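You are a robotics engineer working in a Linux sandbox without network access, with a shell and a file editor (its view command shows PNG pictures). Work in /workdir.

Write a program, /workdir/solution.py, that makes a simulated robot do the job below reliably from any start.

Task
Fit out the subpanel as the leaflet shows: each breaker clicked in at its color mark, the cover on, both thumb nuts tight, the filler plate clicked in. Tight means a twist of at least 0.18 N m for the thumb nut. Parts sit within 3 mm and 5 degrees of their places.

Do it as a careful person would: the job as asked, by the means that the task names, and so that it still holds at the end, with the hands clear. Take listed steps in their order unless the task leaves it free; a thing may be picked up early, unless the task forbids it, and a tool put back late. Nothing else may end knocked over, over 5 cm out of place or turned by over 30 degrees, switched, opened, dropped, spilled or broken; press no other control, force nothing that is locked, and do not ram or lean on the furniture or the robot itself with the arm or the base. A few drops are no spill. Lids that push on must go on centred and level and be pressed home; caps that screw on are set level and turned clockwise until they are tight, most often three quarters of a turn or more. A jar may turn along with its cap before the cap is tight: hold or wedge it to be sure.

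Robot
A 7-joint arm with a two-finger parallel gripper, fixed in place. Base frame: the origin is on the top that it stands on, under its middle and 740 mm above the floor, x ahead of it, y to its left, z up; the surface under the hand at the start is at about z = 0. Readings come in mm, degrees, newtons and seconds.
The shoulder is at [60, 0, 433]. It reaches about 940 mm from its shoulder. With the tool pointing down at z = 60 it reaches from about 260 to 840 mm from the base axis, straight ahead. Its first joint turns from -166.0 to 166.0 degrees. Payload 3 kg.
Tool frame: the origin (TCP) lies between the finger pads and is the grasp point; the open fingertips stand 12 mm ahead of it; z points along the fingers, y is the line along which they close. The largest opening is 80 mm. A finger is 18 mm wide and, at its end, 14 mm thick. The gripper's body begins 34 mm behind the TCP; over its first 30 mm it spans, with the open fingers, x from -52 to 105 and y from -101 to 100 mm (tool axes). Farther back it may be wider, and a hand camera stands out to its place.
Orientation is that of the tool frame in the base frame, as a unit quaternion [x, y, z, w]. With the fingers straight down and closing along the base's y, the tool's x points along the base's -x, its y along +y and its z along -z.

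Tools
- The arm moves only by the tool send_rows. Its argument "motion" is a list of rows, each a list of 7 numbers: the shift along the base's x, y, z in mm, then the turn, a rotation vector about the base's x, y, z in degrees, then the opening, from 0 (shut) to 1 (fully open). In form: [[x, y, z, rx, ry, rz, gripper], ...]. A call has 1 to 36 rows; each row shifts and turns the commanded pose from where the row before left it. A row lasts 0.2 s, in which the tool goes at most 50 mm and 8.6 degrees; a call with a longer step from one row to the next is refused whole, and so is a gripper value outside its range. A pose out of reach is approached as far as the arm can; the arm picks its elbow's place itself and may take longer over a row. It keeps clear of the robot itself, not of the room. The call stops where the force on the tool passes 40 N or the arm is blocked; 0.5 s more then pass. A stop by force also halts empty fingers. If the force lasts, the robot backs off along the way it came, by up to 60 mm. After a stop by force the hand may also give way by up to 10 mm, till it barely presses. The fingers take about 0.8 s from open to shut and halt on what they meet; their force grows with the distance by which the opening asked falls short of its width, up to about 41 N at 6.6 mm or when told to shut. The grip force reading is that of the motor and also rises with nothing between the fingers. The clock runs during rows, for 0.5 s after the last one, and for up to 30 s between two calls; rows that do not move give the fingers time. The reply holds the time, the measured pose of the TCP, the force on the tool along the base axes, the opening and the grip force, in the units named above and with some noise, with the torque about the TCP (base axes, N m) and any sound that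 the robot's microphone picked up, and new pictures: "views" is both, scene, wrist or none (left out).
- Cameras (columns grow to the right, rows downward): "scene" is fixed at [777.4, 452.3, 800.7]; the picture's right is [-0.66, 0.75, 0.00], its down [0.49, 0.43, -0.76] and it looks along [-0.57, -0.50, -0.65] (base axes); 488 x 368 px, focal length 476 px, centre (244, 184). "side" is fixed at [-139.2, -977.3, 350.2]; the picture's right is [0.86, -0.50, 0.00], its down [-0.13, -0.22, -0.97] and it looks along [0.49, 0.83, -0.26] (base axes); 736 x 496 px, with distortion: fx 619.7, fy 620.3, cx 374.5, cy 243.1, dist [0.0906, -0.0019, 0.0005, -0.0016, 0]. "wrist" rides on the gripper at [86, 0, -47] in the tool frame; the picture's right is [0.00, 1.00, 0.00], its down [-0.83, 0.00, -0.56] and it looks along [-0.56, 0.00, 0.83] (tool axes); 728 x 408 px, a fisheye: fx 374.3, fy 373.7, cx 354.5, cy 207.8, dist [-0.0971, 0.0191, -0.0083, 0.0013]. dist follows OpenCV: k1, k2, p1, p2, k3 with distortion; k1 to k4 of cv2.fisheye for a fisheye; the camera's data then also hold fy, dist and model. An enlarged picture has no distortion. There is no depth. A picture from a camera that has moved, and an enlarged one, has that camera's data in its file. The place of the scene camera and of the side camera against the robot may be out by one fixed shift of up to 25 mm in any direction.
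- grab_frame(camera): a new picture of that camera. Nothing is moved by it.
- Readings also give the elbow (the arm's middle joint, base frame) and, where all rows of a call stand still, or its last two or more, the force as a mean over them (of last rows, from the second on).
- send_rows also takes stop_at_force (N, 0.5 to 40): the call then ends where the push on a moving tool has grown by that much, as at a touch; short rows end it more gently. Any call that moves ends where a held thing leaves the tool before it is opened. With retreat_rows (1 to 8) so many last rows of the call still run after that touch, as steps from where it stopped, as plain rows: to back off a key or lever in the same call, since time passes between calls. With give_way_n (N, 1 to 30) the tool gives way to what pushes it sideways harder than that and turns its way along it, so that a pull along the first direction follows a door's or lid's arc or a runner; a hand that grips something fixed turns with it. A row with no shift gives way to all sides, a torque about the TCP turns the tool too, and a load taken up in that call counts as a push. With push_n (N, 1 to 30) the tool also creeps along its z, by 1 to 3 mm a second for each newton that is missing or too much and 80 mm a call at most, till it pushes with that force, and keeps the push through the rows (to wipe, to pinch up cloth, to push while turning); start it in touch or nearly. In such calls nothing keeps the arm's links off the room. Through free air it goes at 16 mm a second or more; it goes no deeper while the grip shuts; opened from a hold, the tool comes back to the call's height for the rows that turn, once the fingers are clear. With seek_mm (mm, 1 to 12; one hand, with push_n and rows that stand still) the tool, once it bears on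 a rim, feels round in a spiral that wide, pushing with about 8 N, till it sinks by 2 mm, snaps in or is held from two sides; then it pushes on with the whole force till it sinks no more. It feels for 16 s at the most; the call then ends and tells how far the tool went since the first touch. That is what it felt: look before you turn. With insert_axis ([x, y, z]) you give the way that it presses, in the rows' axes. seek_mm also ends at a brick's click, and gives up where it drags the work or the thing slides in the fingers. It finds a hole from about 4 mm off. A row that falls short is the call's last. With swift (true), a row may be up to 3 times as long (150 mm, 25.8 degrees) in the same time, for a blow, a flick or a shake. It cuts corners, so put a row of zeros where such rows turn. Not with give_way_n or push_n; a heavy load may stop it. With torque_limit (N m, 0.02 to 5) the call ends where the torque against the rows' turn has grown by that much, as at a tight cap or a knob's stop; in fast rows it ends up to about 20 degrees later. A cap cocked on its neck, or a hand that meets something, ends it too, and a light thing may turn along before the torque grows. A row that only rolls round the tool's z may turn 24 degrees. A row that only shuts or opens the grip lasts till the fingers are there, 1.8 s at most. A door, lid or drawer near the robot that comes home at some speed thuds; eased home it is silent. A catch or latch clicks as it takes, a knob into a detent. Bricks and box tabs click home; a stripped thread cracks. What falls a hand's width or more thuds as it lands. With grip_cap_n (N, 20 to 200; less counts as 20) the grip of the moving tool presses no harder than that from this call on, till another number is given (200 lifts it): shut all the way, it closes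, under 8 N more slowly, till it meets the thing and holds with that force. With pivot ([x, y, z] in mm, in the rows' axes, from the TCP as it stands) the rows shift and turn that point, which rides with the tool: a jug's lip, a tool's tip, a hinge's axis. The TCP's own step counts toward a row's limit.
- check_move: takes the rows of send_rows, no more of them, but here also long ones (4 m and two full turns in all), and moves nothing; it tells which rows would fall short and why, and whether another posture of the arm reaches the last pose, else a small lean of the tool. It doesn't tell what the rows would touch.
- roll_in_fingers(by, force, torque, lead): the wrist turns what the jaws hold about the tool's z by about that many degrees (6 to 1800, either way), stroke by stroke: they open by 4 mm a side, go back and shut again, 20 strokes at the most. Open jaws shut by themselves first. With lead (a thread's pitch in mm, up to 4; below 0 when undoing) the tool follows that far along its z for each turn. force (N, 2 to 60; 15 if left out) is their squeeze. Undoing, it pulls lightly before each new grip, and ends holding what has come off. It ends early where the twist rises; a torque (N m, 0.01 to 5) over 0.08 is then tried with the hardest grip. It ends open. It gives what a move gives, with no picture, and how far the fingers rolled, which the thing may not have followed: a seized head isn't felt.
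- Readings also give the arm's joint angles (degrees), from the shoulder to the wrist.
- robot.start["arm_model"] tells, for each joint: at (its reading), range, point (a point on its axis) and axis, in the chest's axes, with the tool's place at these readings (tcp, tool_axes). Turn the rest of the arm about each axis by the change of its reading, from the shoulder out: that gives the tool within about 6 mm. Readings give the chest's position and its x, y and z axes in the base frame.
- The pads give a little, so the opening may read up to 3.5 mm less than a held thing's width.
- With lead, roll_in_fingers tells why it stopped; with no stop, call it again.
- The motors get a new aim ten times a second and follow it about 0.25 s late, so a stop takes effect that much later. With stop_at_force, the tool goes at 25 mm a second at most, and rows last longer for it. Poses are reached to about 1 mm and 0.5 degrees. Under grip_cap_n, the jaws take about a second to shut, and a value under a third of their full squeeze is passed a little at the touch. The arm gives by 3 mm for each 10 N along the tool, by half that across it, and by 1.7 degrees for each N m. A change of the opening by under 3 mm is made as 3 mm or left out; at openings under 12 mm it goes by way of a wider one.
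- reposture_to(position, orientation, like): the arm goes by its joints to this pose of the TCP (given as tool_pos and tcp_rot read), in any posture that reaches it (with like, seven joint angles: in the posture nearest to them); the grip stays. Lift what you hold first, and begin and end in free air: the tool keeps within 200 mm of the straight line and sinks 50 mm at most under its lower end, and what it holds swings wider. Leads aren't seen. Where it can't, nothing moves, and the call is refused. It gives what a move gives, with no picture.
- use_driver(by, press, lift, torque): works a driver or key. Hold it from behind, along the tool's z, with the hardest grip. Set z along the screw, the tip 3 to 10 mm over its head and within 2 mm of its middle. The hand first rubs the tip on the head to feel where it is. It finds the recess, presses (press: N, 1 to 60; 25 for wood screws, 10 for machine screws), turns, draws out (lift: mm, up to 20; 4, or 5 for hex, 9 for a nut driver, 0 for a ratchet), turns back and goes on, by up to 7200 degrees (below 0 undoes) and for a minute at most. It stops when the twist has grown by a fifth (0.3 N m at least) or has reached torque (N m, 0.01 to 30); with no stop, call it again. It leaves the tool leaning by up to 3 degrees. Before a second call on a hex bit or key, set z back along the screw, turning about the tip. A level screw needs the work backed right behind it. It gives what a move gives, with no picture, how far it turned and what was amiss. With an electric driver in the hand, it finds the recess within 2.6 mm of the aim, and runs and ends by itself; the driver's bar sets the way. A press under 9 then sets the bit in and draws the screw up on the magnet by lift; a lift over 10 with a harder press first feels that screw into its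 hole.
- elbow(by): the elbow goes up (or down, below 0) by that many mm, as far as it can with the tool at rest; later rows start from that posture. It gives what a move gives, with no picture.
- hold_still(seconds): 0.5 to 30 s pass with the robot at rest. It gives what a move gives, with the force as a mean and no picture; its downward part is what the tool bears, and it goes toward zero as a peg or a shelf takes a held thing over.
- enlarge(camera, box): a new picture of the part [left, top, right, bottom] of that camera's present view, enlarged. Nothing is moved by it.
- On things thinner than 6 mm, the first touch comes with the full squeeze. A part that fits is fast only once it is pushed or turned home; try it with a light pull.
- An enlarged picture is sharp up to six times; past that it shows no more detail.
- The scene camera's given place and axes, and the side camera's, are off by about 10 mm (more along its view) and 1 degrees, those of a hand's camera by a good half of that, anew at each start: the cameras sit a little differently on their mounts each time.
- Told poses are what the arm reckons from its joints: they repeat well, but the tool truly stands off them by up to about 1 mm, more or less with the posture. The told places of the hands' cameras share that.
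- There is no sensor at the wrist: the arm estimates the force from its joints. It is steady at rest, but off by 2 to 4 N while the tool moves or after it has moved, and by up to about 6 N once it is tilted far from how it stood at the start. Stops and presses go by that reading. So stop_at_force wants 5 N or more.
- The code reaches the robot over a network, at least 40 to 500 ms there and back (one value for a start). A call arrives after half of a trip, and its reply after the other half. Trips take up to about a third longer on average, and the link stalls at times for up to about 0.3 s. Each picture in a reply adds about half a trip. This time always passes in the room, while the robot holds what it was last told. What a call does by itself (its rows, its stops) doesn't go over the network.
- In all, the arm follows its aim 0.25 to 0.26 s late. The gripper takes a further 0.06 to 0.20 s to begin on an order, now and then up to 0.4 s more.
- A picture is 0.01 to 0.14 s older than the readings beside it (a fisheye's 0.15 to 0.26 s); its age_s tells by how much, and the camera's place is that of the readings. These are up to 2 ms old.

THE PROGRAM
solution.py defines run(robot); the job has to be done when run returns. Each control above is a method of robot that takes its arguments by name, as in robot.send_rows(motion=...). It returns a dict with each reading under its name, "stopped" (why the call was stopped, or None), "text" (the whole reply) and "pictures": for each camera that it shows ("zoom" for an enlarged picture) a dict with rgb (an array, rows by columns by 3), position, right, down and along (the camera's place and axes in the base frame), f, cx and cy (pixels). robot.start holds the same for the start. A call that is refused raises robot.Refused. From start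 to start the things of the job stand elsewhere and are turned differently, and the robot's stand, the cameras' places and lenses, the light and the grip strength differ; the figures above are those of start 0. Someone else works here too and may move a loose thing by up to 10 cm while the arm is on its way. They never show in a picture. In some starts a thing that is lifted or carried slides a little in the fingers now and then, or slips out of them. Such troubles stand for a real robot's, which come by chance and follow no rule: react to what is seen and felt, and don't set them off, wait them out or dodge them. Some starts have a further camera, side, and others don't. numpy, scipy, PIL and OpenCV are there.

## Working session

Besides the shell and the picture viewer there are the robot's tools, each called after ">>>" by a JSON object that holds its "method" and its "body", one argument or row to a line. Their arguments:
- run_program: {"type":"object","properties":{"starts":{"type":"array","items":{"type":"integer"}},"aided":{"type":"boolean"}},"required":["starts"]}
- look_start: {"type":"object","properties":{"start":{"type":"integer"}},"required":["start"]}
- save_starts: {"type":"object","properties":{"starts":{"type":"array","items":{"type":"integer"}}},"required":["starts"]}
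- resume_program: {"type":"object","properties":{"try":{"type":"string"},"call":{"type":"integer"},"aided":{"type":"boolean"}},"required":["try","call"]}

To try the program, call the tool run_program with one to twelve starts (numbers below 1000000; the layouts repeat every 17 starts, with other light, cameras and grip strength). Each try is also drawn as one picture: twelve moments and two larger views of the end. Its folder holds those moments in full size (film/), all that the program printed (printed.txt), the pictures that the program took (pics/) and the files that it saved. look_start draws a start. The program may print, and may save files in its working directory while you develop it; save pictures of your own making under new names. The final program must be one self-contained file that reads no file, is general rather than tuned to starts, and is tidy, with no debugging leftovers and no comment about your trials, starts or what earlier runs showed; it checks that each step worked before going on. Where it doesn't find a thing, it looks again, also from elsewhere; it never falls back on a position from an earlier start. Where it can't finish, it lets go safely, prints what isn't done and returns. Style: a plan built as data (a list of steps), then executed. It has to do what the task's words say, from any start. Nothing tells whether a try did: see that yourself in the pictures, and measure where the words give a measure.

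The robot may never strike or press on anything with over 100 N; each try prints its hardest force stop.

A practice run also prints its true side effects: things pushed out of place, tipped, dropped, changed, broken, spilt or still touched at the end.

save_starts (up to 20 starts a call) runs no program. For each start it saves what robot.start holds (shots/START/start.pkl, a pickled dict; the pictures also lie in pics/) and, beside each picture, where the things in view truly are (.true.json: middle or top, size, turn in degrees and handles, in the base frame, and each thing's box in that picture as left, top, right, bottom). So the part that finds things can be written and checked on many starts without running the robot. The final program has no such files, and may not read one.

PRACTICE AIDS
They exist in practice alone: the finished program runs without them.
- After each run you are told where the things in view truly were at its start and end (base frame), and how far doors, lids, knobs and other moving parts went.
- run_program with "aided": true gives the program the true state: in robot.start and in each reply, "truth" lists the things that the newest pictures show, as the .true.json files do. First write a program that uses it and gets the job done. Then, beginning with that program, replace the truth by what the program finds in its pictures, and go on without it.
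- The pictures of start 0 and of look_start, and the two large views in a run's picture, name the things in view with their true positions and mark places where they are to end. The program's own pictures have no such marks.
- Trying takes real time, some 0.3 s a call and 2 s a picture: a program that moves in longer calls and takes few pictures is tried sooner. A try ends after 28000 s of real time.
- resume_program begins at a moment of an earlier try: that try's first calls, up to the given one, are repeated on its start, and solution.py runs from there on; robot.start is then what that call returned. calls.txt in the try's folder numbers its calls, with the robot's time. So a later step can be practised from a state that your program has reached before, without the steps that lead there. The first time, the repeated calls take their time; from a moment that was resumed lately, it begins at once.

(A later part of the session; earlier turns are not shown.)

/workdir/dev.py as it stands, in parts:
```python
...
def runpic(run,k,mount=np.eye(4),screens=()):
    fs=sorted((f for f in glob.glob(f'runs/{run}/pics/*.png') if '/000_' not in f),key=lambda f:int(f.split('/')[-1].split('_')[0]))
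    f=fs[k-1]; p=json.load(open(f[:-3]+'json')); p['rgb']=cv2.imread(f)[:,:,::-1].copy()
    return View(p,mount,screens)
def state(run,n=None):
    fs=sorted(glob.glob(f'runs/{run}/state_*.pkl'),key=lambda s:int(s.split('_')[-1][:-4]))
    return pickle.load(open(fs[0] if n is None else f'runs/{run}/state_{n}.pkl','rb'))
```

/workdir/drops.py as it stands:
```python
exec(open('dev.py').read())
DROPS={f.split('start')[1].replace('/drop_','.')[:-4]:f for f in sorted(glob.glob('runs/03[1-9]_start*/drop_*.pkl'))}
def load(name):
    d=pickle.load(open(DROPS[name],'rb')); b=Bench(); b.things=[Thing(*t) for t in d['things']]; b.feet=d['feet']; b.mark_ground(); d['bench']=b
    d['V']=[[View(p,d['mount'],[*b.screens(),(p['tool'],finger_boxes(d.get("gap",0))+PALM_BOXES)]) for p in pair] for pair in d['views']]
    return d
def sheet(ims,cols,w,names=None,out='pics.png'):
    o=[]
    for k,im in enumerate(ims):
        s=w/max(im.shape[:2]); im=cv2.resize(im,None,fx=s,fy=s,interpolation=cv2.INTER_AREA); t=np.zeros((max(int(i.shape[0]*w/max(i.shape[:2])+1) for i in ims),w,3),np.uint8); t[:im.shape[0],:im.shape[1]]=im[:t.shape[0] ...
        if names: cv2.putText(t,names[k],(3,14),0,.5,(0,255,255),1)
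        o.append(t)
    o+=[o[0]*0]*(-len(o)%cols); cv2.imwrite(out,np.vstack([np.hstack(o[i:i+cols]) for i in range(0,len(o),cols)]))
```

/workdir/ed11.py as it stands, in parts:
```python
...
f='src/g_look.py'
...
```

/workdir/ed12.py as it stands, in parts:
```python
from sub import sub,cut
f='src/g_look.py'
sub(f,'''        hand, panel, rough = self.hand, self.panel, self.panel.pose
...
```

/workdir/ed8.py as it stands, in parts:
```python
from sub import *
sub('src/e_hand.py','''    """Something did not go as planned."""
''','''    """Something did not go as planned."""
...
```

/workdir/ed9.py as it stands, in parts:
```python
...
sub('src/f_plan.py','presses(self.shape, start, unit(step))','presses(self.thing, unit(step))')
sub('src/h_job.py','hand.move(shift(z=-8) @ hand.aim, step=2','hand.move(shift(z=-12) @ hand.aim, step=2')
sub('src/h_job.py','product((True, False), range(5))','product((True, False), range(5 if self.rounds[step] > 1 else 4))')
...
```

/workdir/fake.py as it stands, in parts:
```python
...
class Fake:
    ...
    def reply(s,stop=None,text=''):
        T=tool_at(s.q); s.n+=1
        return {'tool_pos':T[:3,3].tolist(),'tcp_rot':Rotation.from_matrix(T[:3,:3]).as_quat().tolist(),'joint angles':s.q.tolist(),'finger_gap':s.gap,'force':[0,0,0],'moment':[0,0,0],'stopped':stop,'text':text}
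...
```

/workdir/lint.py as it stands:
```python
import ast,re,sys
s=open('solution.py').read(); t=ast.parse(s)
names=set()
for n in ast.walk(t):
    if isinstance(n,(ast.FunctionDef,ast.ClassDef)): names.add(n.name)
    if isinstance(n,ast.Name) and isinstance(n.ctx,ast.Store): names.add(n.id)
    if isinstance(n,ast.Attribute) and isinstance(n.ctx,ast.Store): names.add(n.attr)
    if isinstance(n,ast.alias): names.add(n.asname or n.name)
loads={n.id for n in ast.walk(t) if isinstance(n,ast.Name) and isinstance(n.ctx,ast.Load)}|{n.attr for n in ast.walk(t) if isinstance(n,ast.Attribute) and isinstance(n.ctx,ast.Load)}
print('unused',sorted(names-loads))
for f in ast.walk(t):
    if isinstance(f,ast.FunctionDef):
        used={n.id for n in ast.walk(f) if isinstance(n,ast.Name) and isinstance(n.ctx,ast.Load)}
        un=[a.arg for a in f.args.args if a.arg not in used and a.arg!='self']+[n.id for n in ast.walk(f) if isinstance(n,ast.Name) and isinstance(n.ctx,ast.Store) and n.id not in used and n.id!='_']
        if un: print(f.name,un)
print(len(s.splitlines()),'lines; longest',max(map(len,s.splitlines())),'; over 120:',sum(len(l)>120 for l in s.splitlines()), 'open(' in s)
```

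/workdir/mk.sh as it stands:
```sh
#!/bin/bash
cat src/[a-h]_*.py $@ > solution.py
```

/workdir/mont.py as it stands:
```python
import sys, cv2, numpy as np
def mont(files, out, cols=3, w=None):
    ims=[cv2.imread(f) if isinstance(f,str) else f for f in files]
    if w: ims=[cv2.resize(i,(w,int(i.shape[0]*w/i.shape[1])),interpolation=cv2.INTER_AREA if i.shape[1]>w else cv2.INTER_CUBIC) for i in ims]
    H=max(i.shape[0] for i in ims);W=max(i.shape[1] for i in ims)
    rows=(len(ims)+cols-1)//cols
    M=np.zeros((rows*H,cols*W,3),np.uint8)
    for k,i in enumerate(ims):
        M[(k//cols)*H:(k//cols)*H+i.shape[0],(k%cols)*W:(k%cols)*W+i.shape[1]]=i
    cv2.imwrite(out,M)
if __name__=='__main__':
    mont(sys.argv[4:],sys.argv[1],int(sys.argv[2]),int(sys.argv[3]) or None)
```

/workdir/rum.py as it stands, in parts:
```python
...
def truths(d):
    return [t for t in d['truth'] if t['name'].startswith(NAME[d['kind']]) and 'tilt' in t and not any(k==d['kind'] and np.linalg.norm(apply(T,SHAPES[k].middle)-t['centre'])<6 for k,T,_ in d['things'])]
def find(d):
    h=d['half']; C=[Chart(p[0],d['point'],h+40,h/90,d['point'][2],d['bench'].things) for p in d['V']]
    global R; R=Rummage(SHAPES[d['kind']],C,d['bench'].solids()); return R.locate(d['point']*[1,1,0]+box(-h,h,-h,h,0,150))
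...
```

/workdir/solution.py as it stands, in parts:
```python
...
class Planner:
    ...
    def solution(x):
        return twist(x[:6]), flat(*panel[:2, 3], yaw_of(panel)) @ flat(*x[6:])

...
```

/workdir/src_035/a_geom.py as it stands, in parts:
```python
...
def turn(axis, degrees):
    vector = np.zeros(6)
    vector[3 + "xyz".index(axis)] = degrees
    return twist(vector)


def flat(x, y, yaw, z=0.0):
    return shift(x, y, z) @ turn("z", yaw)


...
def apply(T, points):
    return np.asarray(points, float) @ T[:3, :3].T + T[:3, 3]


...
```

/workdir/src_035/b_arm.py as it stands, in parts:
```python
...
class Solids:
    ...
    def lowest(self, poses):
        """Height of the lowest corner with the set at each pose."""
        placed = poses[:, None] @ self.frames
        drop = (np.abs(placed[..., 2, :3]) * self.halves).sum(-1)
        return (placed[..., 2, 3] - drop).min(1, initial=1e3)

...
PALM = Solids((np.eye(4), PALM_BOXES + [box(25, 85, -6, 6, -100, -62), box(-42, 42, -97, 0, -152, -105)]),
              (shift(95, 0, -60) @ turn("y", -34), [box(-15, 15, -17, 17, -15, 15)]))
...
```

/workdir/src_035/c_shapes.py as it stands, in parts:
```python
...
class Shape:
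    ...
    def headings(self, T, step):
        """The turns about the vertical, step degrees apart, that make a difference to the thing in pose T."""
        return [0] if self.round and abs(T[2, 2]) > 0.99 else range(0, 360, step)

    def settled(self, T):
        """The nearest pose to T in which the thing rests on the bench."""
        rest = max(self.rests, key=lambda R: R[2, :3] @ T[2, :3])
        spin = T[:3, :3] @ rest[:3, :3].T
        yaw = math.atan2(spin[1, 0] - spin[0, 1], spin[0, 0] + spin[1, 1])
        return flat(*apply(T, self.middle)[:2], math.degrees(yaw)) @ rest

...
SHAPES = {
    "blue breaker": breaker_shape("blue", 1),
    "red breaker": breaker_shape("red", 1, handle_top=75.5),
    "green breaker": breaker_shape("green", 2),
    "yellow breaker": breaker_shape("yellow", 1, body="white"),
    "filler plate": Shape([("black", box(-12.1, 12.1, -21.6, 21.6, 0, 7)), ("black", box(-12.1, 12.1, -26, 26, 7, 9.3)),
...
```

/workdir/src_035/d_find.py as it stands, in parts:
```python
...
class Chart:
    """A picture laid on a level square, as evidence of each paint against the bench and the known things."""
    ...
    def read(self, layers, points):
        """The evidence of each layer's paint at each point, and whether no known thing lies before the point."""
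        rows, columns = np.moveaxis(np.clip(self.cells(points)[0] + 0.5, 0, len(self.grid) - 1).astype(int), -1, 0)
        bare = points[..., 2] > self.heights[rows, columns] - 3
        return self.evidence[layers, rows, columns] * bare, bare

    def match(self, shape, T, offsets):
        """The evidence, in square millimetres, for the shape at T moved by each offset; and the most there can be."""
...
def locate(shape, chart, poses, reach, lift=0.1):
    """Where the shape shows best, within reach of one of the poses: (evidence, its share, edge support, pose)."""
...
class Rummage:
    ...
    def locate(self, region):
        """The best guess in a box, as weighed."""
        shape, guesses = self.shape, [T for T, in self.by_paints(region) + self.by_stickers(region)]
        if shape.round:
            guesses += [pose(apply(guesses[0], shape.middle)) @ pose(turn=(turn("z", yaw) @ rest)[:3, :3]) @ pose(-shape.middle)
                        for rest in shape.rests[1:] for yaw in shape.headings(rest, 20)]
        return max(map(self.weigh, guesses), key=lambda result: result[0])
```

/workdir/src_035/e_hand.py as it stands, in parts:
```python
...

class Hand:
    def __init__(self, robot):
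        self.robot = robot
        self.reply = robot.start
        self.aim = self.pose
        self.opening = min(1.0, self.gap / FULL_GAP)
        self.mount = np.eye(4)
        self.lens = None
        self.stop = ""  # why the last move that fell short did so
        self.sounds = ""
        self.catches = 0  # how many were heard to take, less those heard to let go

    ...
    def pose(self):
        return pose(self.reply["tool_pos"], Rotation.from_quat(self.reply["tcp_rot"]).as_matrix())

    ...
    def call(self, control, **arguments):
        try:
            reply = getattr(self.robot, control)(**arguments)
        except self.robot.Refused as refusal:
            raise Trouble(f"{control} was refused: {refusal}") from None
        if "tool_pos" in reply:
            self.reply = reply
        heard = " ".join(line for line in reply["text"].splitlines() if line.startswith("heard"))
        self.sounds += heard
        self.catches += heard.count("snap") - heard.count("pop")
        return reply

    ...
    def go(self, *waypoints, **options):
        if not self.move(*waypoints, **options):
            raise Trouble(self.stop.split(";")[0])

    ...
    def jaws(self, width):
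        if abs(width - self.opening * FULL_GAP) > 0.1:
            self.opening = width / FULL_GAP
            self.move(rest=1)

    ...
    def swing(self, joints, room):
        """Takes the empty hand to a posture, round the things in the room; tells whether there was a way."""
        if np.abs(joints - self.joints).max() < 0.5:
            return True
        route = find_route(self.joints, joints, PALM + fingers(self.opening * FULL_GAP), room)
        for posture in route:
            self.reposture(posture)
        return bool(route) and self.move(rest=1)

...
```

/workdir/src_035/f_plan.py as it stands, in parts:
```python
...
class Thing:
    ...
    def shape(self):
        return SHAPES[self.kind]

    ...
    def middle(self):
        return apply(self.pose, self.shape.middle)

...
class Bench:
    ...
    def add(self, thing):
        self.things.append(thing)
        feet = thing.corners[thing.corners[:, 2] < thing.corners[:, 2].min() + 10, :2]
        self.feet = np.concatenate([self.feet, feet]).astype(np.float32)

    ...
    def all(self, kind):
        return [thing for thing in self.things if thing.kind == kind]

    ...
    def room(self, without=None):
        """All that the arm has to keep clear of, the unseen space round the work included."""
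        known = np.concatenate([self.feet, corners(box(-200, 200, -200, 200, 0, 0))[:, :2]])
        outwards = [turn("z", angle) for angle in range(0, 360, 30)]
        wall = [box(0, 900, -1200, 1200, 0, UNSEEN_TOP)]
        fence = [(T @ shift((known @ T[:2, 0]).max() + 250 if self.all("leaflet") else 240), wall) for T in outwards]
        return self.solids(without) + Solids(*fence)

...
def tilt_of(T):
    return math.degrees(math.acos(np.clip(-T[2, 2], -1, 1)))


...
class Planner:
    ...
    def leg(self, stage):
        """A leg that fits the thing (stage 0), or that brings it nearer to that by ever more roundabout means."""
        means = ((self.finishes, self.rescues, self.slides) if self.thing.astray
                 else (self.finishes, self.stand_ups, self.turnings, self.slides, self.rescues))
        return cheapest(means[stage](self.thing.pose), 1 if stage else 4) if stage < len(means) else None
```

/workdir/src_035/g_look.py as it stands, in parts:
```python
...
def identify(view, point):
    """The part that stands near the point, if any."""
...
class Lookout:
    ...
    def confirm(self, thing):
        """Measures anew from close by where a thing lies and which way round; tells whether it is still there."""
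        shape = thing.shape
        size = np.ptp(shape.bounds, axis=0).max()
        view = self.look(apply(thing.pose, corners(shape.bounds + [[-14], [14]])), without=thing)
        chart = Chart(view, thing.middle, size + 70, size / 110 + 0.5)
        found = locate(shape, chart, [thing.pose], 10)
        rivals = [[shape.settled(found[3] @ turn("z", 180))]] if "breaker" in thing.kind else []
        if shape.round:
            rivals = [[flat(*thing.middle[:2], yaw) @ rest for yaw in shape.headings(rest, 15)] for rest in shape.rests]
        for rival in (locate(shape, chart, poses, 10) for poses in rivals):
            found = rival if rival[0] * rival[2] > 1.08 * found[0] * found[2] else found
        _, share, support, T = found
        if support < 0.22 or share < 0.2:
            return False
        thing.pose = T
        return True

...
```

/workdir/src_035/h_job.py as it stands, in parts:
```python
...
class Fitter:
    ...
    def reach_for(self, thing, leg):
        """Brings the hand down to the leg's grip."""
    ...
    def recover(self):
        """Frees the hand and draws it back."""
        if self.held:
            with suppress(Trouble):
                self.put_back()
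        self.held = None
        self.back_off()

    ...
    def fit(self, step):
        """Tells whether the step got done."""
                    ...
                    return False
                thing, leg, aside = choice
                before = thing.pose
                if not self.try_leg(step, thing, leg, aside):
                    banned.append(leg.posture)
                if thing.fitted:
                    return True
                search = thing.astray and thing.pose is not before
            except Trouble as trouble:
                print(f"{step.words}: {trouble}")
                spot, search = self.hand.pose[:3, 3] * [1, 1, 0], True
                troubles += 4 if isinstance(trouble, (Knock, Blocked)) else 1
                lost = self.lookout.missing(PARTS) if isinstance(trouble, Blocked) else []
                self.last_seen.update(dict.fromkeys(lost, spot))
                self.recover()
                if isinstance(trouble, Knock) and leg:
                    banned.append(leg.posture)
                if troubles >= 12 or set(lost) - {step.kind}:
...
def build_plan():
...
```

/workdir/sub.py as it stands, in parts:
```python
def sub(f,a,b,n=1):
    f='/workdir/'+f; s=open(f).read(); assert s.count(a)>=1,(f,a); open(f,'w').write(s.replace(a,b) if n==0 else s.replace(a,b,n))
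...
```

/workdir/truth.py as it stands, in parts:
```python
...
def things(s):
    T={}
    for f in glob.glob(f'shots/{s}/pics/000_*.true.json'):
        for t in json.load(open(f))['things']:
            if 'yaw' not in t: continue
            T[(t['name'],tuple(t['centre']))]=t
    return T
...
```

```bash
cd /workdir && cat > n5.py <<'E'
exec(open('dev.py').read())
sh=SHAPES['thumb nut']; mount=state('035_start7000')['mount']; c=np.array([674.,141,8])
for k in (2,3,4,5,7,15,17):
    v=runpic('035_start7000',k,mount); ch=Chart(v,c,24.4+70,24.4/110+.5); out=[]
    for rest in sh.rests:
        e,s,su,T=locate(sh,ch,[flat(*c[:2],y)@rest for y in sh.headings(rest,15)],10); out.append((e,s,su,apply(T,sh.middle)))
    d=v.eye-c
    print(k,'view %.0f deg'%math.degrees(math.atan2(np.hypot(*d[:2]),d[2])),' | '.join(f'{e:4.0f} {s:.2f} {su:.2f} {m.round(1)}' for e,s,su,m in out),*[f'{o[0]*o[2]/(out[0][0]*out[0][2]+1e-9):.2f}' for o in out[1:]],flush=True)
E
time OMP_NUM_THREADS=1 python3 n5.py
```

```text
2 view 8 deg  431 0.87 0.46 [676.4 140.    8. ] |  397 0.98 0.41 [672.8 140.9  12.2] |  452 0.94 0.36 [674.  141.3   8. ] 0.81 0.81
3 view 27 deg  458 0.90 0.32 [673.2 139.1   8. ] |  362 0.82 0.22 [672.1 137.5  12.2] |  454 0.89 0.50 [674.1 140.2   8. ] 0.54 1.54
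4 view 4 deg  404 0.86 0.50 [673.3 140.7   8. ] |  336 0.92 0.19 [670.  140.7  12.2] |  402 0.88 0.46 [673.6 140.3   8. ] 0.32 0.91
5 view 28 deg  454 0.89 0.32 [673.2 139.1   8. ] |  360 0.84 0.23 [674.9 138.8  12.2] |  458 0.90 0.51 [674.1 140.4   8. ] 0.58 1.60
7 view 28 deg  456 0.90 0.32 [673.7 139.1   8. ] |  376 0.83 0.23 [671.6 137.8  12.2] |  461 0.90 0.51 [674.4 140.4   8. ] 0.59 1.62
15 view 28 deg  462 0.91 0.32 [673.6 138.9   8. ] |  396 0.92 0.21 [674.3 139.6  12.2] |  456 0.89 0.51 [674.4 140.3   8. ] 0.55 1.56
17 view 28 deg  452 0.89 0.33 [673.5 139.    8. ] |  369 0.84 0.22 [672.3 137.5  12.2] |  459 0.90 0.51 [674.4 140.2   8. ] 0.55 1.57
real	0m5.868s
user	0m3.078s
sys	0m0.251s
```

```bash
cd /workdir && cat > ed14.py <<'E'
from sub import sub
sub('src/g_look.py','''        if shape.round:
            rivals =''','''        if shape.round and thing.pose[2, 2] > 0.7:  # from straight above, an overturned nut can pass for an upright one
            rivals =''')
sub('src/e_hand.py','''class Hand:
    def __init__(self, robot):
        self.robot = robot
''','''class OutOfTime(Exception):
    """The job has taken far longer than it should, and is left as it stands."""


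# Seconds; about twice as long as the job takes when nothing goes wrong.
PATIENCE = 2200.0


class Hand:
    def __init__(self, robot):
        self.robot = robot
        self.begun = self.clock = robot.start.get("clock", 0.0)
''')
sub('src/e_hand.py','''            self.reply = reply
        heard''','''            self.reply = reply
        self.clock = reply.get("clock", self.clock)
        heard''')
sub('src/e_hand.py','''        if np.abs(joints - self.joints).max() < 0.5:
''','''        if self.clock - self.begun > PATIENCE:
            raise OutOfTime("the job is taking too long")
        if np.abs(joints - self.joints).max() < 0.5:
''')
sub('src/h_job.py','''    except Trouble as trouble:
        print(f"Giving up: {trouble}")''','''    except (Trouble, OutOfTime) as trouble:
        print(f"Giving up: {trouble}")''')
E
cat sub.py; PYTHONPATH=. python3 ed14.py; diff -ru src_035 src | grep '^[+-]' | cut -c1-150; ./mk.sh; python3 lint.py; grep -c 'NO LEG' runs/034_start7001/log.txt runs/034_start7006/log.txt; for r in runs/03[1-4]_start*; do [ -f $r/log.txt ] && awk -v r=$r '/LEG .*thumb nut final/{f=1} /LEG/&&!/thumb nut final/{f=0} f&&/\] feel /{print r,$0}' $r/log.txt; done; grep -n -e 'lower' -e feel -e RECOV -e 'LEG' runs/034_start7000/log.txt | tail -22 | cut -c1-150; cat fake.py | head -70
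```

```text
def sub(f,a,b,n=1):
    f='/workdir/'+f; s=open(f).read(); assert s.count(a)>=1,(f,a); open(f,'w').write(s.replace(a,b) if n==0 else s.replace(a,b,n))
def cut(f,a,z,b):
    """replace from a up to (not including) z"""
    f='/workdir/'+f; s=open(f).read(); i=s.index(a); j=s.index(z,i+1) if z else len(s); open(f,'w').write(s[:i]+b+s[j:])
--- src_035/e_hand.py	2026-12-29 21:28:55.134086206 +0000
+++ src/e_hand.py	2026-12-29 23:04:31.538932443 +0000
+class OutOfTime(Exception):
+    """The job has taken far longer than it should, and is left as it stands."""
+
+
+# Seconds; about twice as long as the job takes when nothing goes wrong.
+PATIENCE = 2200.0
+
+
+        self.begun = self.clock = robot.start.get("clock", 0.0)
+        self.clock = reply.get("clock", self.clock)
+        if self.clock - self.begun > PATIENCE:
+            raise OutOfTime("the job is taking too long")
--- src_035/g_look.py	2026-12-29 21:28:55.134179766 +0000
+++ src/g_look.py	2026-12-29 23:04:31.536366969 +0000
-        if shape.round:
+        if shape.round and thing.pose[2, 2] > 0.7:  # from straight above, an overturned nut can pass for an upright one
--- src_035/h_job.py	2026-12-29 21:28:55.134155658 +0000
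+++ src/h_job.py	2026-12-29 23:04:31.540054127 +0000
-    except Trouble as trouble:
+    except (Trouble, OutOfTime) as trouble:
unused ['_', '__add__', '__init__']
fit_filler ['aside']
fit_cover ['aside']
fit_nut ['aside']
2286 lines; longest 134 ; over 120: 33 False
runs/034_start7001/log.txt:1
runs/034_start7006/log.txt:1
runs/033_start6013 [519 t1094 p69] feel True off [-0.76  0.2  -0.3 ]
runs/034_start7000 [603 t1122 p72] feel True off [-0.51 -0.47 -6.2 ]
runs/034_start7000 [799 t1484 p80] feel True off [-0.61 -0.07 -6.  ]
runs/034_start7000 [1151 t2125 p84] feel True off [-1.66 -2.9  -6.57]
194:[578 t1081 p68] RECOVER
197:[584 t1088 p70] LEG the right thumb nut final cost 27 tilt 0 w 25 [675. 142.   8.] -> [455. 371. 101.] [ 14.  40.  -1. 107.   1.  33. -48.] 0.1s
202:[602 t1119 p72] lower 2.3 off [ 0.49 -0.37] [ 2.6  1.8 -1.2]
204:[603 t1122 p72] feel True off [-0.51 -0.47 -6.2 ]
216:[754 t1395 p72] RECOVER
217:[758 t1410 p72] lower -2.7 off [ 1.87 -0.12] [ 1.9  1.6 -0.5]
221:[780 t1448 p78] LEG the right thumb nut final cost 27 tilt 0 w 25 [675. 139.   8.] -> [455. 371. 101.] [ 13.  40.  -1. 107.   1.  33. -48.] 0.1s
226:[798 t1482 p80] lower 2.2 off [-0.21  0.63] [ 2.3  2.  -2.1]
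228:[799 t1484 p80] feel True off [-0.61 -0.07 -6.  ]
238:[950 t1761 p80] RECOVER
239:[954 t1777 p80] lower -2.6 off [ 0.28 -1.03] [ 1.7  2.2 -0.6]
240:[957 t1781 p80] LEG the right thumb nut final cost 27 tilt 0 w 25 [674. 138.   8.] -> [455. 371. 101.] [ 13.  40.  -1. 108.   1.  32. -48.] 0.2s
245:[974 t1807 p82] lower -4.7 off [0.09 0.23] [ 1.3  3.  -1.4]
251:[1125 t2076 p82] RECOVER
252:[1129 t2091 p82] lower -2.9 off [-0.35  0.67] [ 2.3  1.1 -0.3]
253:[1132 t2095 p82] LEG the right thumb nut final cost 27 tilt 0 w 25 [675. 138.   8.] -> [455. 371. 101.] [ 13.  40.  -1. 107.   1.  32. -48.] 0.2s
258:[1150 t2122 p84] lower 2.63 off [0.44 0.61] [ 3.5  2.  -1.4]
260:[1151 t2125 p84] feel True off [-1.66 -2.9  -6.57]
269:[1305 t2427 p84] LEG the filler plate stage cost 43 tilt 22 w 24 [806. 273.  12.] -> [500. 125.   0.] [ 18.  58.  -1.  79.  30.  30. -64.] 1.9s
274:[1321 t2458 p86] lower -0.3 off [ 0.1 -0.4] [ 2.7  0.  -1.9]
275:[1324 t2462 p86] LEG the filler plate final cost 22 tilt 0 w 4 [500. 125.  12.] -> [439. 279.  88.] [  18.   22.   -2.  144.    3.   14. -136.] 0.
281:[1341 t2494 p88] feel True off [-0.65  0.98  0.  ]
"""Kinematic stand-in for the robot: runs the real Fitter logic with true poses instead of pictures."""
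import os
exec(open('dev.py').read())
L=pickle.load(open('layouts.pkl','rb'))
PIC=json.load(open('start0/pics/000_wrist.json'))
class Fake:
    class Refused(Exception): pass
    def __init__(s,q): s.q=np.array(q,float); s.gap=80.; s.t=0; s.n=0; s.aim=tool_at(s.q); s.start=s.reply(); s.width=0
    def reply(s,stop=None,text=''):
        T=tool_at(s.q); s.n+=1
        return {'tool_pos':T[:3,3].tolist(),'tcp_rot':Rotation.from_matrix(T[:3,:3]).as_quat().tolist(),'joint angles':s.q.tolist(),'finger_gap':s.gap,'force':[0,0,0],'moment':[0,0,0],'stopped':stop,'text':text}
    def send_rows(s,motion,**o):
        for r in motion:
            B=pose(s.aim[:3,3]+r[:3],twist([0,0,0,*r[3:6]])[:3,:3]@s.aim[:3,:3])
            if np.abs(r[:6]).max()>0:
                p=follow(s.q,fill_in([s.aim,B],15,4))
                if not len(p): s.aim=tool_at(s.q); return s.reply(None,'out of reach')
                s.q=p[0,-1]
            s.aim=B; s.gap=max(r[6]*80,s.width); s.t+=.2 if 'stop_at_force' not in o else max(.2,np.linalg.norm(r[:3])/25)
        s.t+=.7
        return s.reply()
    def check_move(s,motion): return {'text':''}
    def reposture_to(s,position,orientation,like):
        s.t+=1+np.abs(s.q-like).max()/45; s.q=np.array(like); s.aim=tool_at(s.q); return s.reply()
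def view_at(hand,screens):
    C=hand.pose@CAMERA_ON_TOOL
    return View(dict(PIC,rgb=np.zeros((408,728,3),np.uint8),position=C[:3,3],right=C[:3,0],down=C[:3,1],along=C[:3,2]),np.eye(4),[*screens,(hand.pose,finger_boxes(hand.gap)+PALM_BOXES)])
def play(name,items,q0,upto=99,verbose=False):
    robot=Fake(q0); f=Fitter(robot); lk=f.lookout; truth=[Thing(k,T) for k,T in items]; log=[]; t0=time.time()
    looks=[0]
    def look(points=None,without=None): looks[0]+=1; return view_at(f.hand,f.bench.screens(without))
    lk.look=look
    def visible(v,t,share):
        scr=v.screens; v.screens=[s for s in scr if s[1] is not t.shape.boxes]+[(o.pose,o.shape.boxes) for o in truth if o is not t and o.kind in PARTS]
        P=apply(t.pose,t.shape.spots[::3]); ok=v.shows(v.project(P),10)&~v.hides(P); v.screens=scr
        return ok.mean()>share
    def find_large(kind,near,poses=None):
        t=[t for t in truth if t.kind==kind][0]
        for v in lk.overlooks(near,38):
            if visible(v,t,.6) and np.linalg.norm((t.middle-v.eye)[:2])<400: f.bench.add(t); return t,v
        raise Trouble('no '+kind)
    def find_parts(kinds,near,most=None):
        n=0
        for v in lk.overlooks(near,20):
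            n+=1
            for t in truth:
                if t.kind in PARTS and t not in f.bench.things and visible(v,t,.85) and np.linalg.norm((t.middle-v.eye)[:2])<520: f.bench.add(t)
            if not lk.missing(kinds): break
        log.append(f'looks{n}'+str(lk.missing(kinds) or ''))
    lk.find_large=find_large; lk.find_parts=find_parts
    g=globals(); g['align']=lambda m,p,s:(m,p); g['refine']=lambda sh,v,T,*a:(T,1); g['locate']=lambda sh,c,poses,*a,**k:(1,1,1,poses[0]); g['Chart']=lambda *a,**k:None
    lk.confirm=lambda t:True; lk.hold_of=lambda t,h:(h,1)
    def take(t,leg): f.reach_for(t,leg); robot.width=leg.grip.width; f.hand.jaws(0); f.held,f.hold,f.trail=t,leg.grip.hold,[f.hand.aim]
    def lower(T,**k): f.hand.go(T); return 0
    def let_go(at,plain=f.let_go): w=robot.width; robot.width=0; plain(at)
    def slide(t,leg): f.reach_for(t,leg); f.hand.go(leg.way[-1]); t.pose=leg.goal
    def fasten(self,place,aside): f.hand.go(place@f.hold)
    def run_leg(step,t,leg,aside,plain=f.run_leg):
        log.append(('D' if not leg.grip.width else 'F' if leg.final else 'U' if leg.goal[2,2]>.9 else 'H')); plain(step,t,leg,aside)
    f.take,f.lower,f.let_go,f.slide,f.run_leg=take,lower,let_go,slide,run_leg
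    plan=build_plan()[:upto]
    for s in plan: s.fasten=fasten
    def do(step,plain=f.fit):
        log.append(' '+step.kind[0]+':'); r=plain(step)
        if not r: log.append('FAIL')
        return r
    f.fit=do
    try: lk.survey(); log.append(f' t{robot.t:.0f} v{looks[0]}'); execute(f,plan)
    except Trouble as t:
        import traceback; log.append(f' GIVEUP {t} {[x.name for x in traceback.extract_tb(t.__traceback__)][1:]} {robot.q.round()}')
```

```bash
cd /workdir && cat > n6.py <<'E'
exec(open('dev.py').read())
import re
class L(Lookout):
    def __init__(s,v): s.v=v
    def look(s,*a,**k): return s.v
n=bad=0
for run in sys.argv[1:]:
    st=state(run); mount=st['mount']; seen=0
    for l in open(f'runs/{run}/log.txt'):
        m=re.match(r'\[\d+ t\d+ p(\d+)\] confirm (\w+) thumb nut \[.*?\] moved \[.*?\] \[(.*?)\]',l)
        if m:
            c=np.array(m[3].split(),float); t=Thing('thumb nut',flat(*c[:2],0)); ok=L(runpic(run,int(m[1]),mount)).confirm(t)
            print(run[-4:],'confirm',m[2],ok,'up',t.pose[2,2].round(),(t.middle-c).round(1),flush=True)
        m=re.match(r"\[\d+ t\d+ p(\d+)\] identify \[(.*?)\] \('(.*?)'",l)
        if m and run[-1] in '25' and (seen:=seen+1)<10:
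            p=np.r_[np.array(m[2].split(),float),12]; t=identify(runpic(run,int(m[1]),mount),p)
            print(run[-4:],'identify',m[3],'->',t and t.kind,flush=True)
E
export OMP_NUM_THREADS=1 OPENBLAS_NUM_THREADS=1
(timeout 150 python3 n6.py 034_start7001 034_start7002 034_start7003 034_start7004 034_start7006 034_start7007 > o1.txt 2>&1; timeout 60 python3 fake.py 99 8 >> o1.txt 2>&1) &
timeout 150 python3 n6.py 034_start7005 034_start7008 034_start7009 034_start7010 034_start7011 > o2.txt 2>&1; wait; cat o1.txt o2.txt; cat rum.sh; sed -n 1,40p rum.py
```

```text
7001 confirm True True up 1.0 [-0.  0.  0.]
7001 confirm True True up 1.0 [-0. -0.  0.]
7001 confirm True True up 1.0 [-0. -0. -0.]
7002 identify thumb nut -> thumb nut
7002 identify thumb nut -> thumb nut
7002 identify blue breaker -> blue breaker
7002 identify yellow breaker -> yellow breaker
7002 identify green breaker -> green breaker
7002 identify red breaker -> red breaker
7002 identify blue breaker -> blue breaker
7002 identify red breaker -> red breaker
7002 identify filler plate -> filler plate
7002 confirm True True up 1.0 [-0. -0.  0.]
7002 confirm True True up 1.0 [-0. -0. -0.]
7002 confirm True True up 1.0 [-0. -0.  0.]
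7003 confirm True True up 1.0 [ 0. -0.  0.]
7003 confirm True True up 1.0 [ 0.  0. -0.]
7003 confirm True True up 1.0 [ 0. -0.  0.]
7004 confirm True True up 1.0 [-0.  0.  0.]
7004 confirm True True up 1.0 [-0. -0. -0.]
7006 confirm True True up 1.0 [-0.  0. -0.]
7006 confirm True True up 1.0 [-0.  0.  0.]
7006 confirm True True up 1.0 [-0. -0.  0.]
8 looks2 t44 v11 b:UF r:UF g:UF r:UF b:UF y:UF c:F t:F t:F f:F t825 cpu28 
7005 identify thumb nut -> thumb nut
7005 identify yellow breaker -> yellow breaker
7005 identify green breaker -> green breaker
7005 identify red breaker -> red breaker
7005 identify blue breaker -> blue breaker
7005 identify blue breaker -> blue breaker
7005 identify red breaker -> red breaker
7005 identify filler plate -> filler plate
7005 identify thumb nut -> thumb nut
7005 confirm True True up 1.0 [ 0. -0.  0.]
7005 confirm True True up 1.0 [-0.  0. -0.]
7005 confirm True True up 1.0 [-0.  0.  0.]
7008 confirm True True up 1.0 [-0. -0.  0.]
7008 confirm True True up 1.0 [-0.  0.  0.]
7009 confirm True True up 1.0 [0. 0. 0.]
7009 confirm True True up 1.0 [ 0. -0. -0.]
7009 confirm True True up 1.0 [0. 0. 0.]
7009 confirm True True up 1.0 [-0. -0. -0.]
7010 confirm True True up 1.0 [ 0. -0. -0.]
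7010 confirm True True up 1.0 [ 0. -0.  0.]
7010 confirm True True up 1.0 [-0.  0.  0.]
7011 confirm True True up 1.0 [ 0. -0.  0.]
7011 confirm True True up 1.0 [ 0. -0.  0.]
#!/bin/bash
export OMP_NUM_THREADS=1 OPENBLAS_NUM_THREADS=1
a=(); b=(); k=0; for n in "$@"; do if ((k%2)); then b+=($n); else a+=($n); fi; k=$((k+1)); done
python3 rum.py /tmp/a.pkl ${a[@]} > /tmp/a.txt 2>&1 & python3 rum.py /tmp/b.pkl ${b[@]} > /tmp/b.txt 2>&1; wait; cat /tmp/a.txt /tmp/b.txt | sed 's/array//g; s/np.float64//g' | sort
exec(open('drops.py').read())
import os
NAME={v:k for k,v in KIND.items()}; NAME['cover']='subpanel c'
def truths(d):
    return [t for t in d['truth'] if t['name'].startswith(NAME[d['kind']]) and 'tilt' in t and not any(k==d['kind'] and np.linalg.norm(apply(T,SHAPES[k].middle)-t['centre'])<6 for k,T,_ in d['things'])]
def find(d):
    h=d['half']; C=[Chart(p[0],d['point'],h+40,h/90,d['point'][2],d['bench'].things) for p in d['V']]
    global R; R=Rummage(SHAPES[d['kind']],C,d['bench'].solids()); return R.locate(d['point']*[1,1,0]+box(-h,h,-h,h,0,150))
if __name__=='__main__':
    ims=[];names=[]; out={}
    for n in sys.argv[2:] or DROPS:
        d=load(n); t0=time.process_time(); r=find(d); T=r[-1]; sh=SHAPES[d['kind']]; m=apply(T,sh.middle); out[n]=r
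        tr=min(truths(d),key=lambda t:np.linalg.norm(m-t['centre']),default=None)
        print(n,f"{d['kind']:15s} {time.process_time()-t0:4.1f}s score {r[0]:.2f} tilt {np.degrees(np.arccos(T[2,2])):3.0f}",(tr['tilt'],(m-tr['centre']).round(1)) if tr else None,'' if os.environ.get('V') is None else [(int(x[0]),round(x[2],2),int(np.degrees(np.arccos(x[3][2,2]))),int(np.linalg.norm(apply(x[3],sh.middle)-m))) for x in R.results],flush=True)
    pickle.dump(out,open(sys.argv[1],'wb'))
```

```bash
cd /workdir && export OMP_NUM_THREADS=1 OPENBLAS_NUM_THREADS=1 && cat > n7.py <<'E'
src=open('fake.py').read(); exec(src[:src.index('def view_at')])
st=state('034_start7000',584)
class F2(Fake):
    def reply(s,*a,**k): return dict(Fake.reply(s,*a,**k),clock=s.t)
robot=F2([14,40,-1,107,1,33,-48]); f=Fitter(robot); lk=f.lookout
f.bench.things=[Thing(*t) for t in st['things']]; f.bench.feet=st['firm']; f.bench.ground=st['ground']
nut=[t for t in f.bench.all('thumb nut') if not t.fitted][0]; nut.pose=nut.shape.settled(nut.pose@turn('y',180)); print(nut.middle,nut.pose[2,:3])
lk.confirm=lambda t:True; lk.hold_of=lambda t,h:(h,1)
def rummage(kind,near): f.bench.add(Thing(kind,nut.shape.settled(last[0].pose))); print('  rummage',near.round(),f.bench.things[-1].middle.round(),f.bench.things[-1].pose[2,:3].round(2))
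lk.rummage=rummage; last=[nut]
def take(t,leg): last[0]=t; f.reach_for(t,leg); robot.width=leg.grip.width; f.hand.jaws(0); f.held,f.hold,f.trail=t,leg.grip.hold,[f.hand.aim]; print('take tilt',round(tilt_of(t.pose@leg.grip.hold)),'->',round(tilt_of(leg.goal@leg.grip.hold)),leg.final,'palm low',PALM.lowest(np.array([t.pose@leg.grip.hold,leg.goal@leg.grip.hold])).round(1),flush=True)
def lower(T,**k): f.hand.go(T); return 0
def let_go(at,plain=f.let_go): robot.width=0; plain(at)
f.take,f.lower,f.let_go=take,lower,let_go
step=build_plan()[9]; step.fasten=lambda self,place,aside:f.hand.go(place@f.hold)
print(step.words,f.fit(step),robot.t)
PATIENCE=1.
try: f.hand.swing(np.array([14,40,-1,107,1,33,-48.]),f.bench.room())
except OutOfTime as e: print('ok',e); f.recover()
E
(timeout 170 python3 n7.py > o1.txt 2>&1 &  timeout 100 python3 - > o2.txt 2>&1 <<'E'
import sys; sys.argv=['x']
__name__='y'
exec(open('rum.py').read())
done=set()
for n in DROPS:
    d=load(n)
    if d['kind'] in done or len(done)>3: continue
    done.add(d['kind']); r=find(d); m=apply(r[-1],SHAPES[d['kind']].middle)
    tr=min(truths(d),key=lambda t:np.linalg.norm(m-t['centre']),default=None)
    print(n,d['kind'],round(r[0],2),(m-tr['centre']).round(1) if tr else None,flush=True)
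    if len(done)>3: break
E
wait); cat o1.txt o2.txt
```

```text
[675.12 141.58   8.  ] [-0.  0. -1.]
take tilt 44 -> 24 False palm low [ 8.8 14.9]
  rummage [625. 150.   0.] [625. 150.   8.] [-0.  0. -1.]
take tilt 44 -> 24 False palm low [ 8.8 14.9]
  rummage [625. 150.   0.] [625. 150.   8.] [-0.  0. -1.]
take tilt 44 -> 24 False palm low [ 8.8 14.9]
  rummage [625. 150.   0.] [625. 150.   8.] [-0.  0. -1.]
take tilt 44 -> 24 False palm low [ 8.8 14.9]
  rummage [625. 150.   0.] [625. 150.   8.] [-0.  0. -1.]
take tilt 44 -> 24 False palm low [ 8.8 14.9]
  rummage [625. 150.   0.] [625. 150.   8.] [-0.  0. -1.]
take tilt 44 -> 24 False palm low [ 8.8 14.9]
  rummage [625. 150.   0.] [625. 150.   8.] [-0.  0. -1.]
take tilt 44 -> 24 False palm low [ 8.8 14.9]
  rummage [625. 150.   0.] [625. 150.   8.] [-0.  0. -1.]
take tilt 44 -> 24 False palm low [ 8.8 14.9]
  rummage [625. 150.   0.] [625. 150.   8.] [-0.  0. -1.]
take tilt 44 -> 24 False palm low [ 8.8 14.9]
  rummage [625. 150.   0.] [625. 150.   8.] [-0.  0. -1.]
take tilt 44 -> 24 False palm low [ 8.8 14.9]
  rummage [625. 150.   0.] [625. 150.   8.] [-0.  0. -1.]
take tilt 44 -> 24 False palm low [ 8.8 14.9]
  rummage [625. 150.   0.] [625. 150.   8.] [-0.  0. -1.]
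take tilt 44 -> 24 False palm low [ 8.8 14.9]
  rummage [625. 150.   0.] [625. 150.   8.] [-0.  0. -1.]
take tilt 44 -> 24 False palm low [ 8.8 14.9]
  rummage [625. 150.   0.] [625. 150.   8.] [-0.  0. -1.]
take tilt 44 -> 24 False palm low [ 8.8 14.9]
  rummage [625. 150.   0.] [625. 150.   8.] [-0.  0. -1.]
take tilt 44 -> 24 False palm low [ 8.8 14.9]
  rummage [625. 150.   0.] [625. 150.   8.] [-0.  0. -1.]
take tilt 44 -> 24 False palm low [ 8.8 14.9]
  rummage [625. 150.   0.] [625. 150.   8.] [-0.  0. -1.]
take tilt 44 -> 24 False palm low [ 8.8 14.9]
  rummage [625. 150.   0.] [625. 150.   8.] [-0.  0. -1.]
take tilt 44 -> 24 False palm low [ 8.8 14.9]
  rummage [625. 150.   0.] [625. 150.   8.] [-0.  0. -1.]
take tilt 44 -> 24 False palm low [ 8.8 14.9]
  rummage [625. 150.   0.] [625. 150.   8.] [-0.  0. -1.]
take tilt 44 -> 24 False palm low [ 8.8 14.9]
  rummage [625. 150.   0.] [625. 150.   8.] [-0.  0. -1.]
take tilt 44 -> 24 False palm low [ 8.8 14.9]
  rummage [625. 150.   0.] [625. 150.   8.] [-0.  0. -1.]
take tilt 44 -> 24 False palm low [ 8.8 14.9]
  rummage [625. 150.   0.] [625. 150.   8.] [-0.  0. -1.]
take tilt 44 -> 24 False palm low [ 8.8 14.9]
  rummage [625. 150.   0.] [625. 150.   8.] [-0.  0. -1.]
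take tilt 44 -> 24 False palm low [ 8.8 14.9]
  rummage [625. 150.   0.] [625. 150.   8.] [-0.  0. -1.]
take tilt 44 -> 24 False palm low [ 8.8 14.9]
  rummage [625. 150.   0.] [625. 150.   8.] [-0.  0. -1.]
take tilt 44 -> 24 False palm low [ 8.8 14.9]
  rummage [625. 150.   0.] [625. 150.   8.] [-0.  0. -1.]
take tilt 44 -> 24 False palm low [ 8.8 14.9]
  rummage [625. 150.   0.] [625. 150.   8.] [-0.  0. -1.]
take tilt 44 -> 24 False palm low [ 8.8 14.9]
  rummage [625. 150.   0.] [625. 150.   8.] [-0.  0. -1.]
take tilt 44 -> 24 False palm low [ 8.8 14.9]
  rummage [625. 150.   0.] [625. 150.   8.] [-0.  0. -1.]
take tilt 44 -> 24 False palm low [ 8.8 14.9]
the right thumb nut False 754.6788511718097
ok the job is taking too long
5000.1 blue breaker 0.28 [-0.6 -0.5  0.2]
5000.2 red breaker 0.15 [-0.2  0.5  2.1]
5000.3 cover 0.41 [ 0.2 -0.3  1.6]
5001.1 thumb nut 0.13 [-6.3  0.9 14. ]
```

```bash
cd /workdir && export OMP_NUM_THREADS=1 OPENBLAS_NUM_THREADS=1 && python3 - <<'E'
s=open('n7.py').read()
s=s.replace("def rummage(kind,near): f.bench.add(Thing(kind,nut.shape.settled(last[0].pose)));","""def lay(T):
    sh=nut.shape; m=apply(T,sh.middle); z=T[:3,2]
    return flat(*m[:2],math.degrees(math.atan2(z[1],z[0])))@sh.rests[0 if z[2]>.7 else 2 if z[2]<-.7 else 1]
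def rummage(kind,near): f.bench.add(Thing(kind,lay(last[0].pose)));""")
open('n7.py','w').write(s)
E
cat > n8.py <<'E'
import sys; V=sys.argv[1]; sys.argv=['x']; __name__='y'
exec(open('rum.py').read())
if V=='old':
    for f in ('c_shapes','d_find'): exec(open(f'src_034/{f}.py').read())
for n in DROPS:
    if not n.startswith(('5001','5005','5011')): continue
    d=load(n)
    if d['kind']!='thumb nut': continue
    r=find(d); m=apply(r[-1],SHAPES[d['kind']].middle)
    tr=min(truths(d),key=lambda t:np.linalg.norm(m-t['centre']),default=None)
    print(V,n,d['half'],round(r[0],2),r[1][2,2].round(1),(tr['tilt'],tr['centre'],(m-tr['centre']).round(1)) if tr else None,flush=True)
E
(timeout 60 python3 n7.py > o1.txt 2>&1 & (timeout 40 python3 n8.py new; timeout 40 python3 n8.py old) > o2.txt 2>&1; wait); head -12 o1.txt; cat o2.txt
```

```text
[675.12 141.58   8.  ] [-0.  0. -1.]
take tilt 44 -> 24 False palm low [ 8.8 14.9]
  rummage [625. 150.   0.] [625. 150.  12.] [-1.  0.  0.]
take tilt 46 -> 22 False palm low [10.3 16.5]
  rummage [500. 125.   0.] [500. 125.   8.] [0. 0. 1.]
take tilt 0 -> 0 True palm low [ 49. 150.]
the right thumb nut True 74.01151276627846
ok the job is taking too long
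new 5001.1 170 0.13 1.0 (0, [401.0, -276.0, 103.0], array([-6.3,  0.9, 14. ]))
new 5001.2 170 0.46 1.0 (0, [405.0, -378.0, 8.0], array([1.3, 0.8, 1.5]))
old 5001.1 170 0.13 1.0 (0, [401.0, -276.0, 103.0], array([ 0.1, -0.1,  1.6]))
old 5001.2 170 0.46 1.0 (0, [405.0, -378.0, 8.0], array([1.3, 0.7, 1.4]))
```

```bash
cd /workdir && ./mk.sh && python3 lint.py && grep -n -e 'open(' -e pickle -e 'import ' solution.py && python3 -c "import solution; print([s.words for s in solution.build_plan()])" && cp solution.py solution_036.py && rm -rf src_036 && cp -r src src_036 && md5sum solution.py
```

```text
unused ['_', '__add__', '__init__']
fit_filler ['aside']
fit_cover ['aside']
fit_nut ['aside']
2286 lines; longest 134 ; over 120: 33 False
7:import math
8:from collections import Counter
9:from collections.abc import Callable
10:from contextlib import suppress
11:from dataclasses import dataclass
12:from functools import cache, cached_property
13:from itertools import chain, islice, product
15:import cv2
16:import numpy as np
17:from scipy.optimize import least_squares
18:from scipy.sparse.csgraph import dijkstra
19:from scipy.spatial.transform import Rotation
['the blue breaker at slot 1', 'the red breaker at slot 2', 'the green breaker at slot 3', 'the red breaker at slot 5', 'the blue breaker at slot 6', 'the yellow breaker at slot 7', 'pressing the breakers home', 'the cover', 'the left thumb nut', 'the right thumb nut', 'the filler plate', 'the last check of the breakers']
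a99fc3f0da8e8d482aceb553312419a9  solution.py
```

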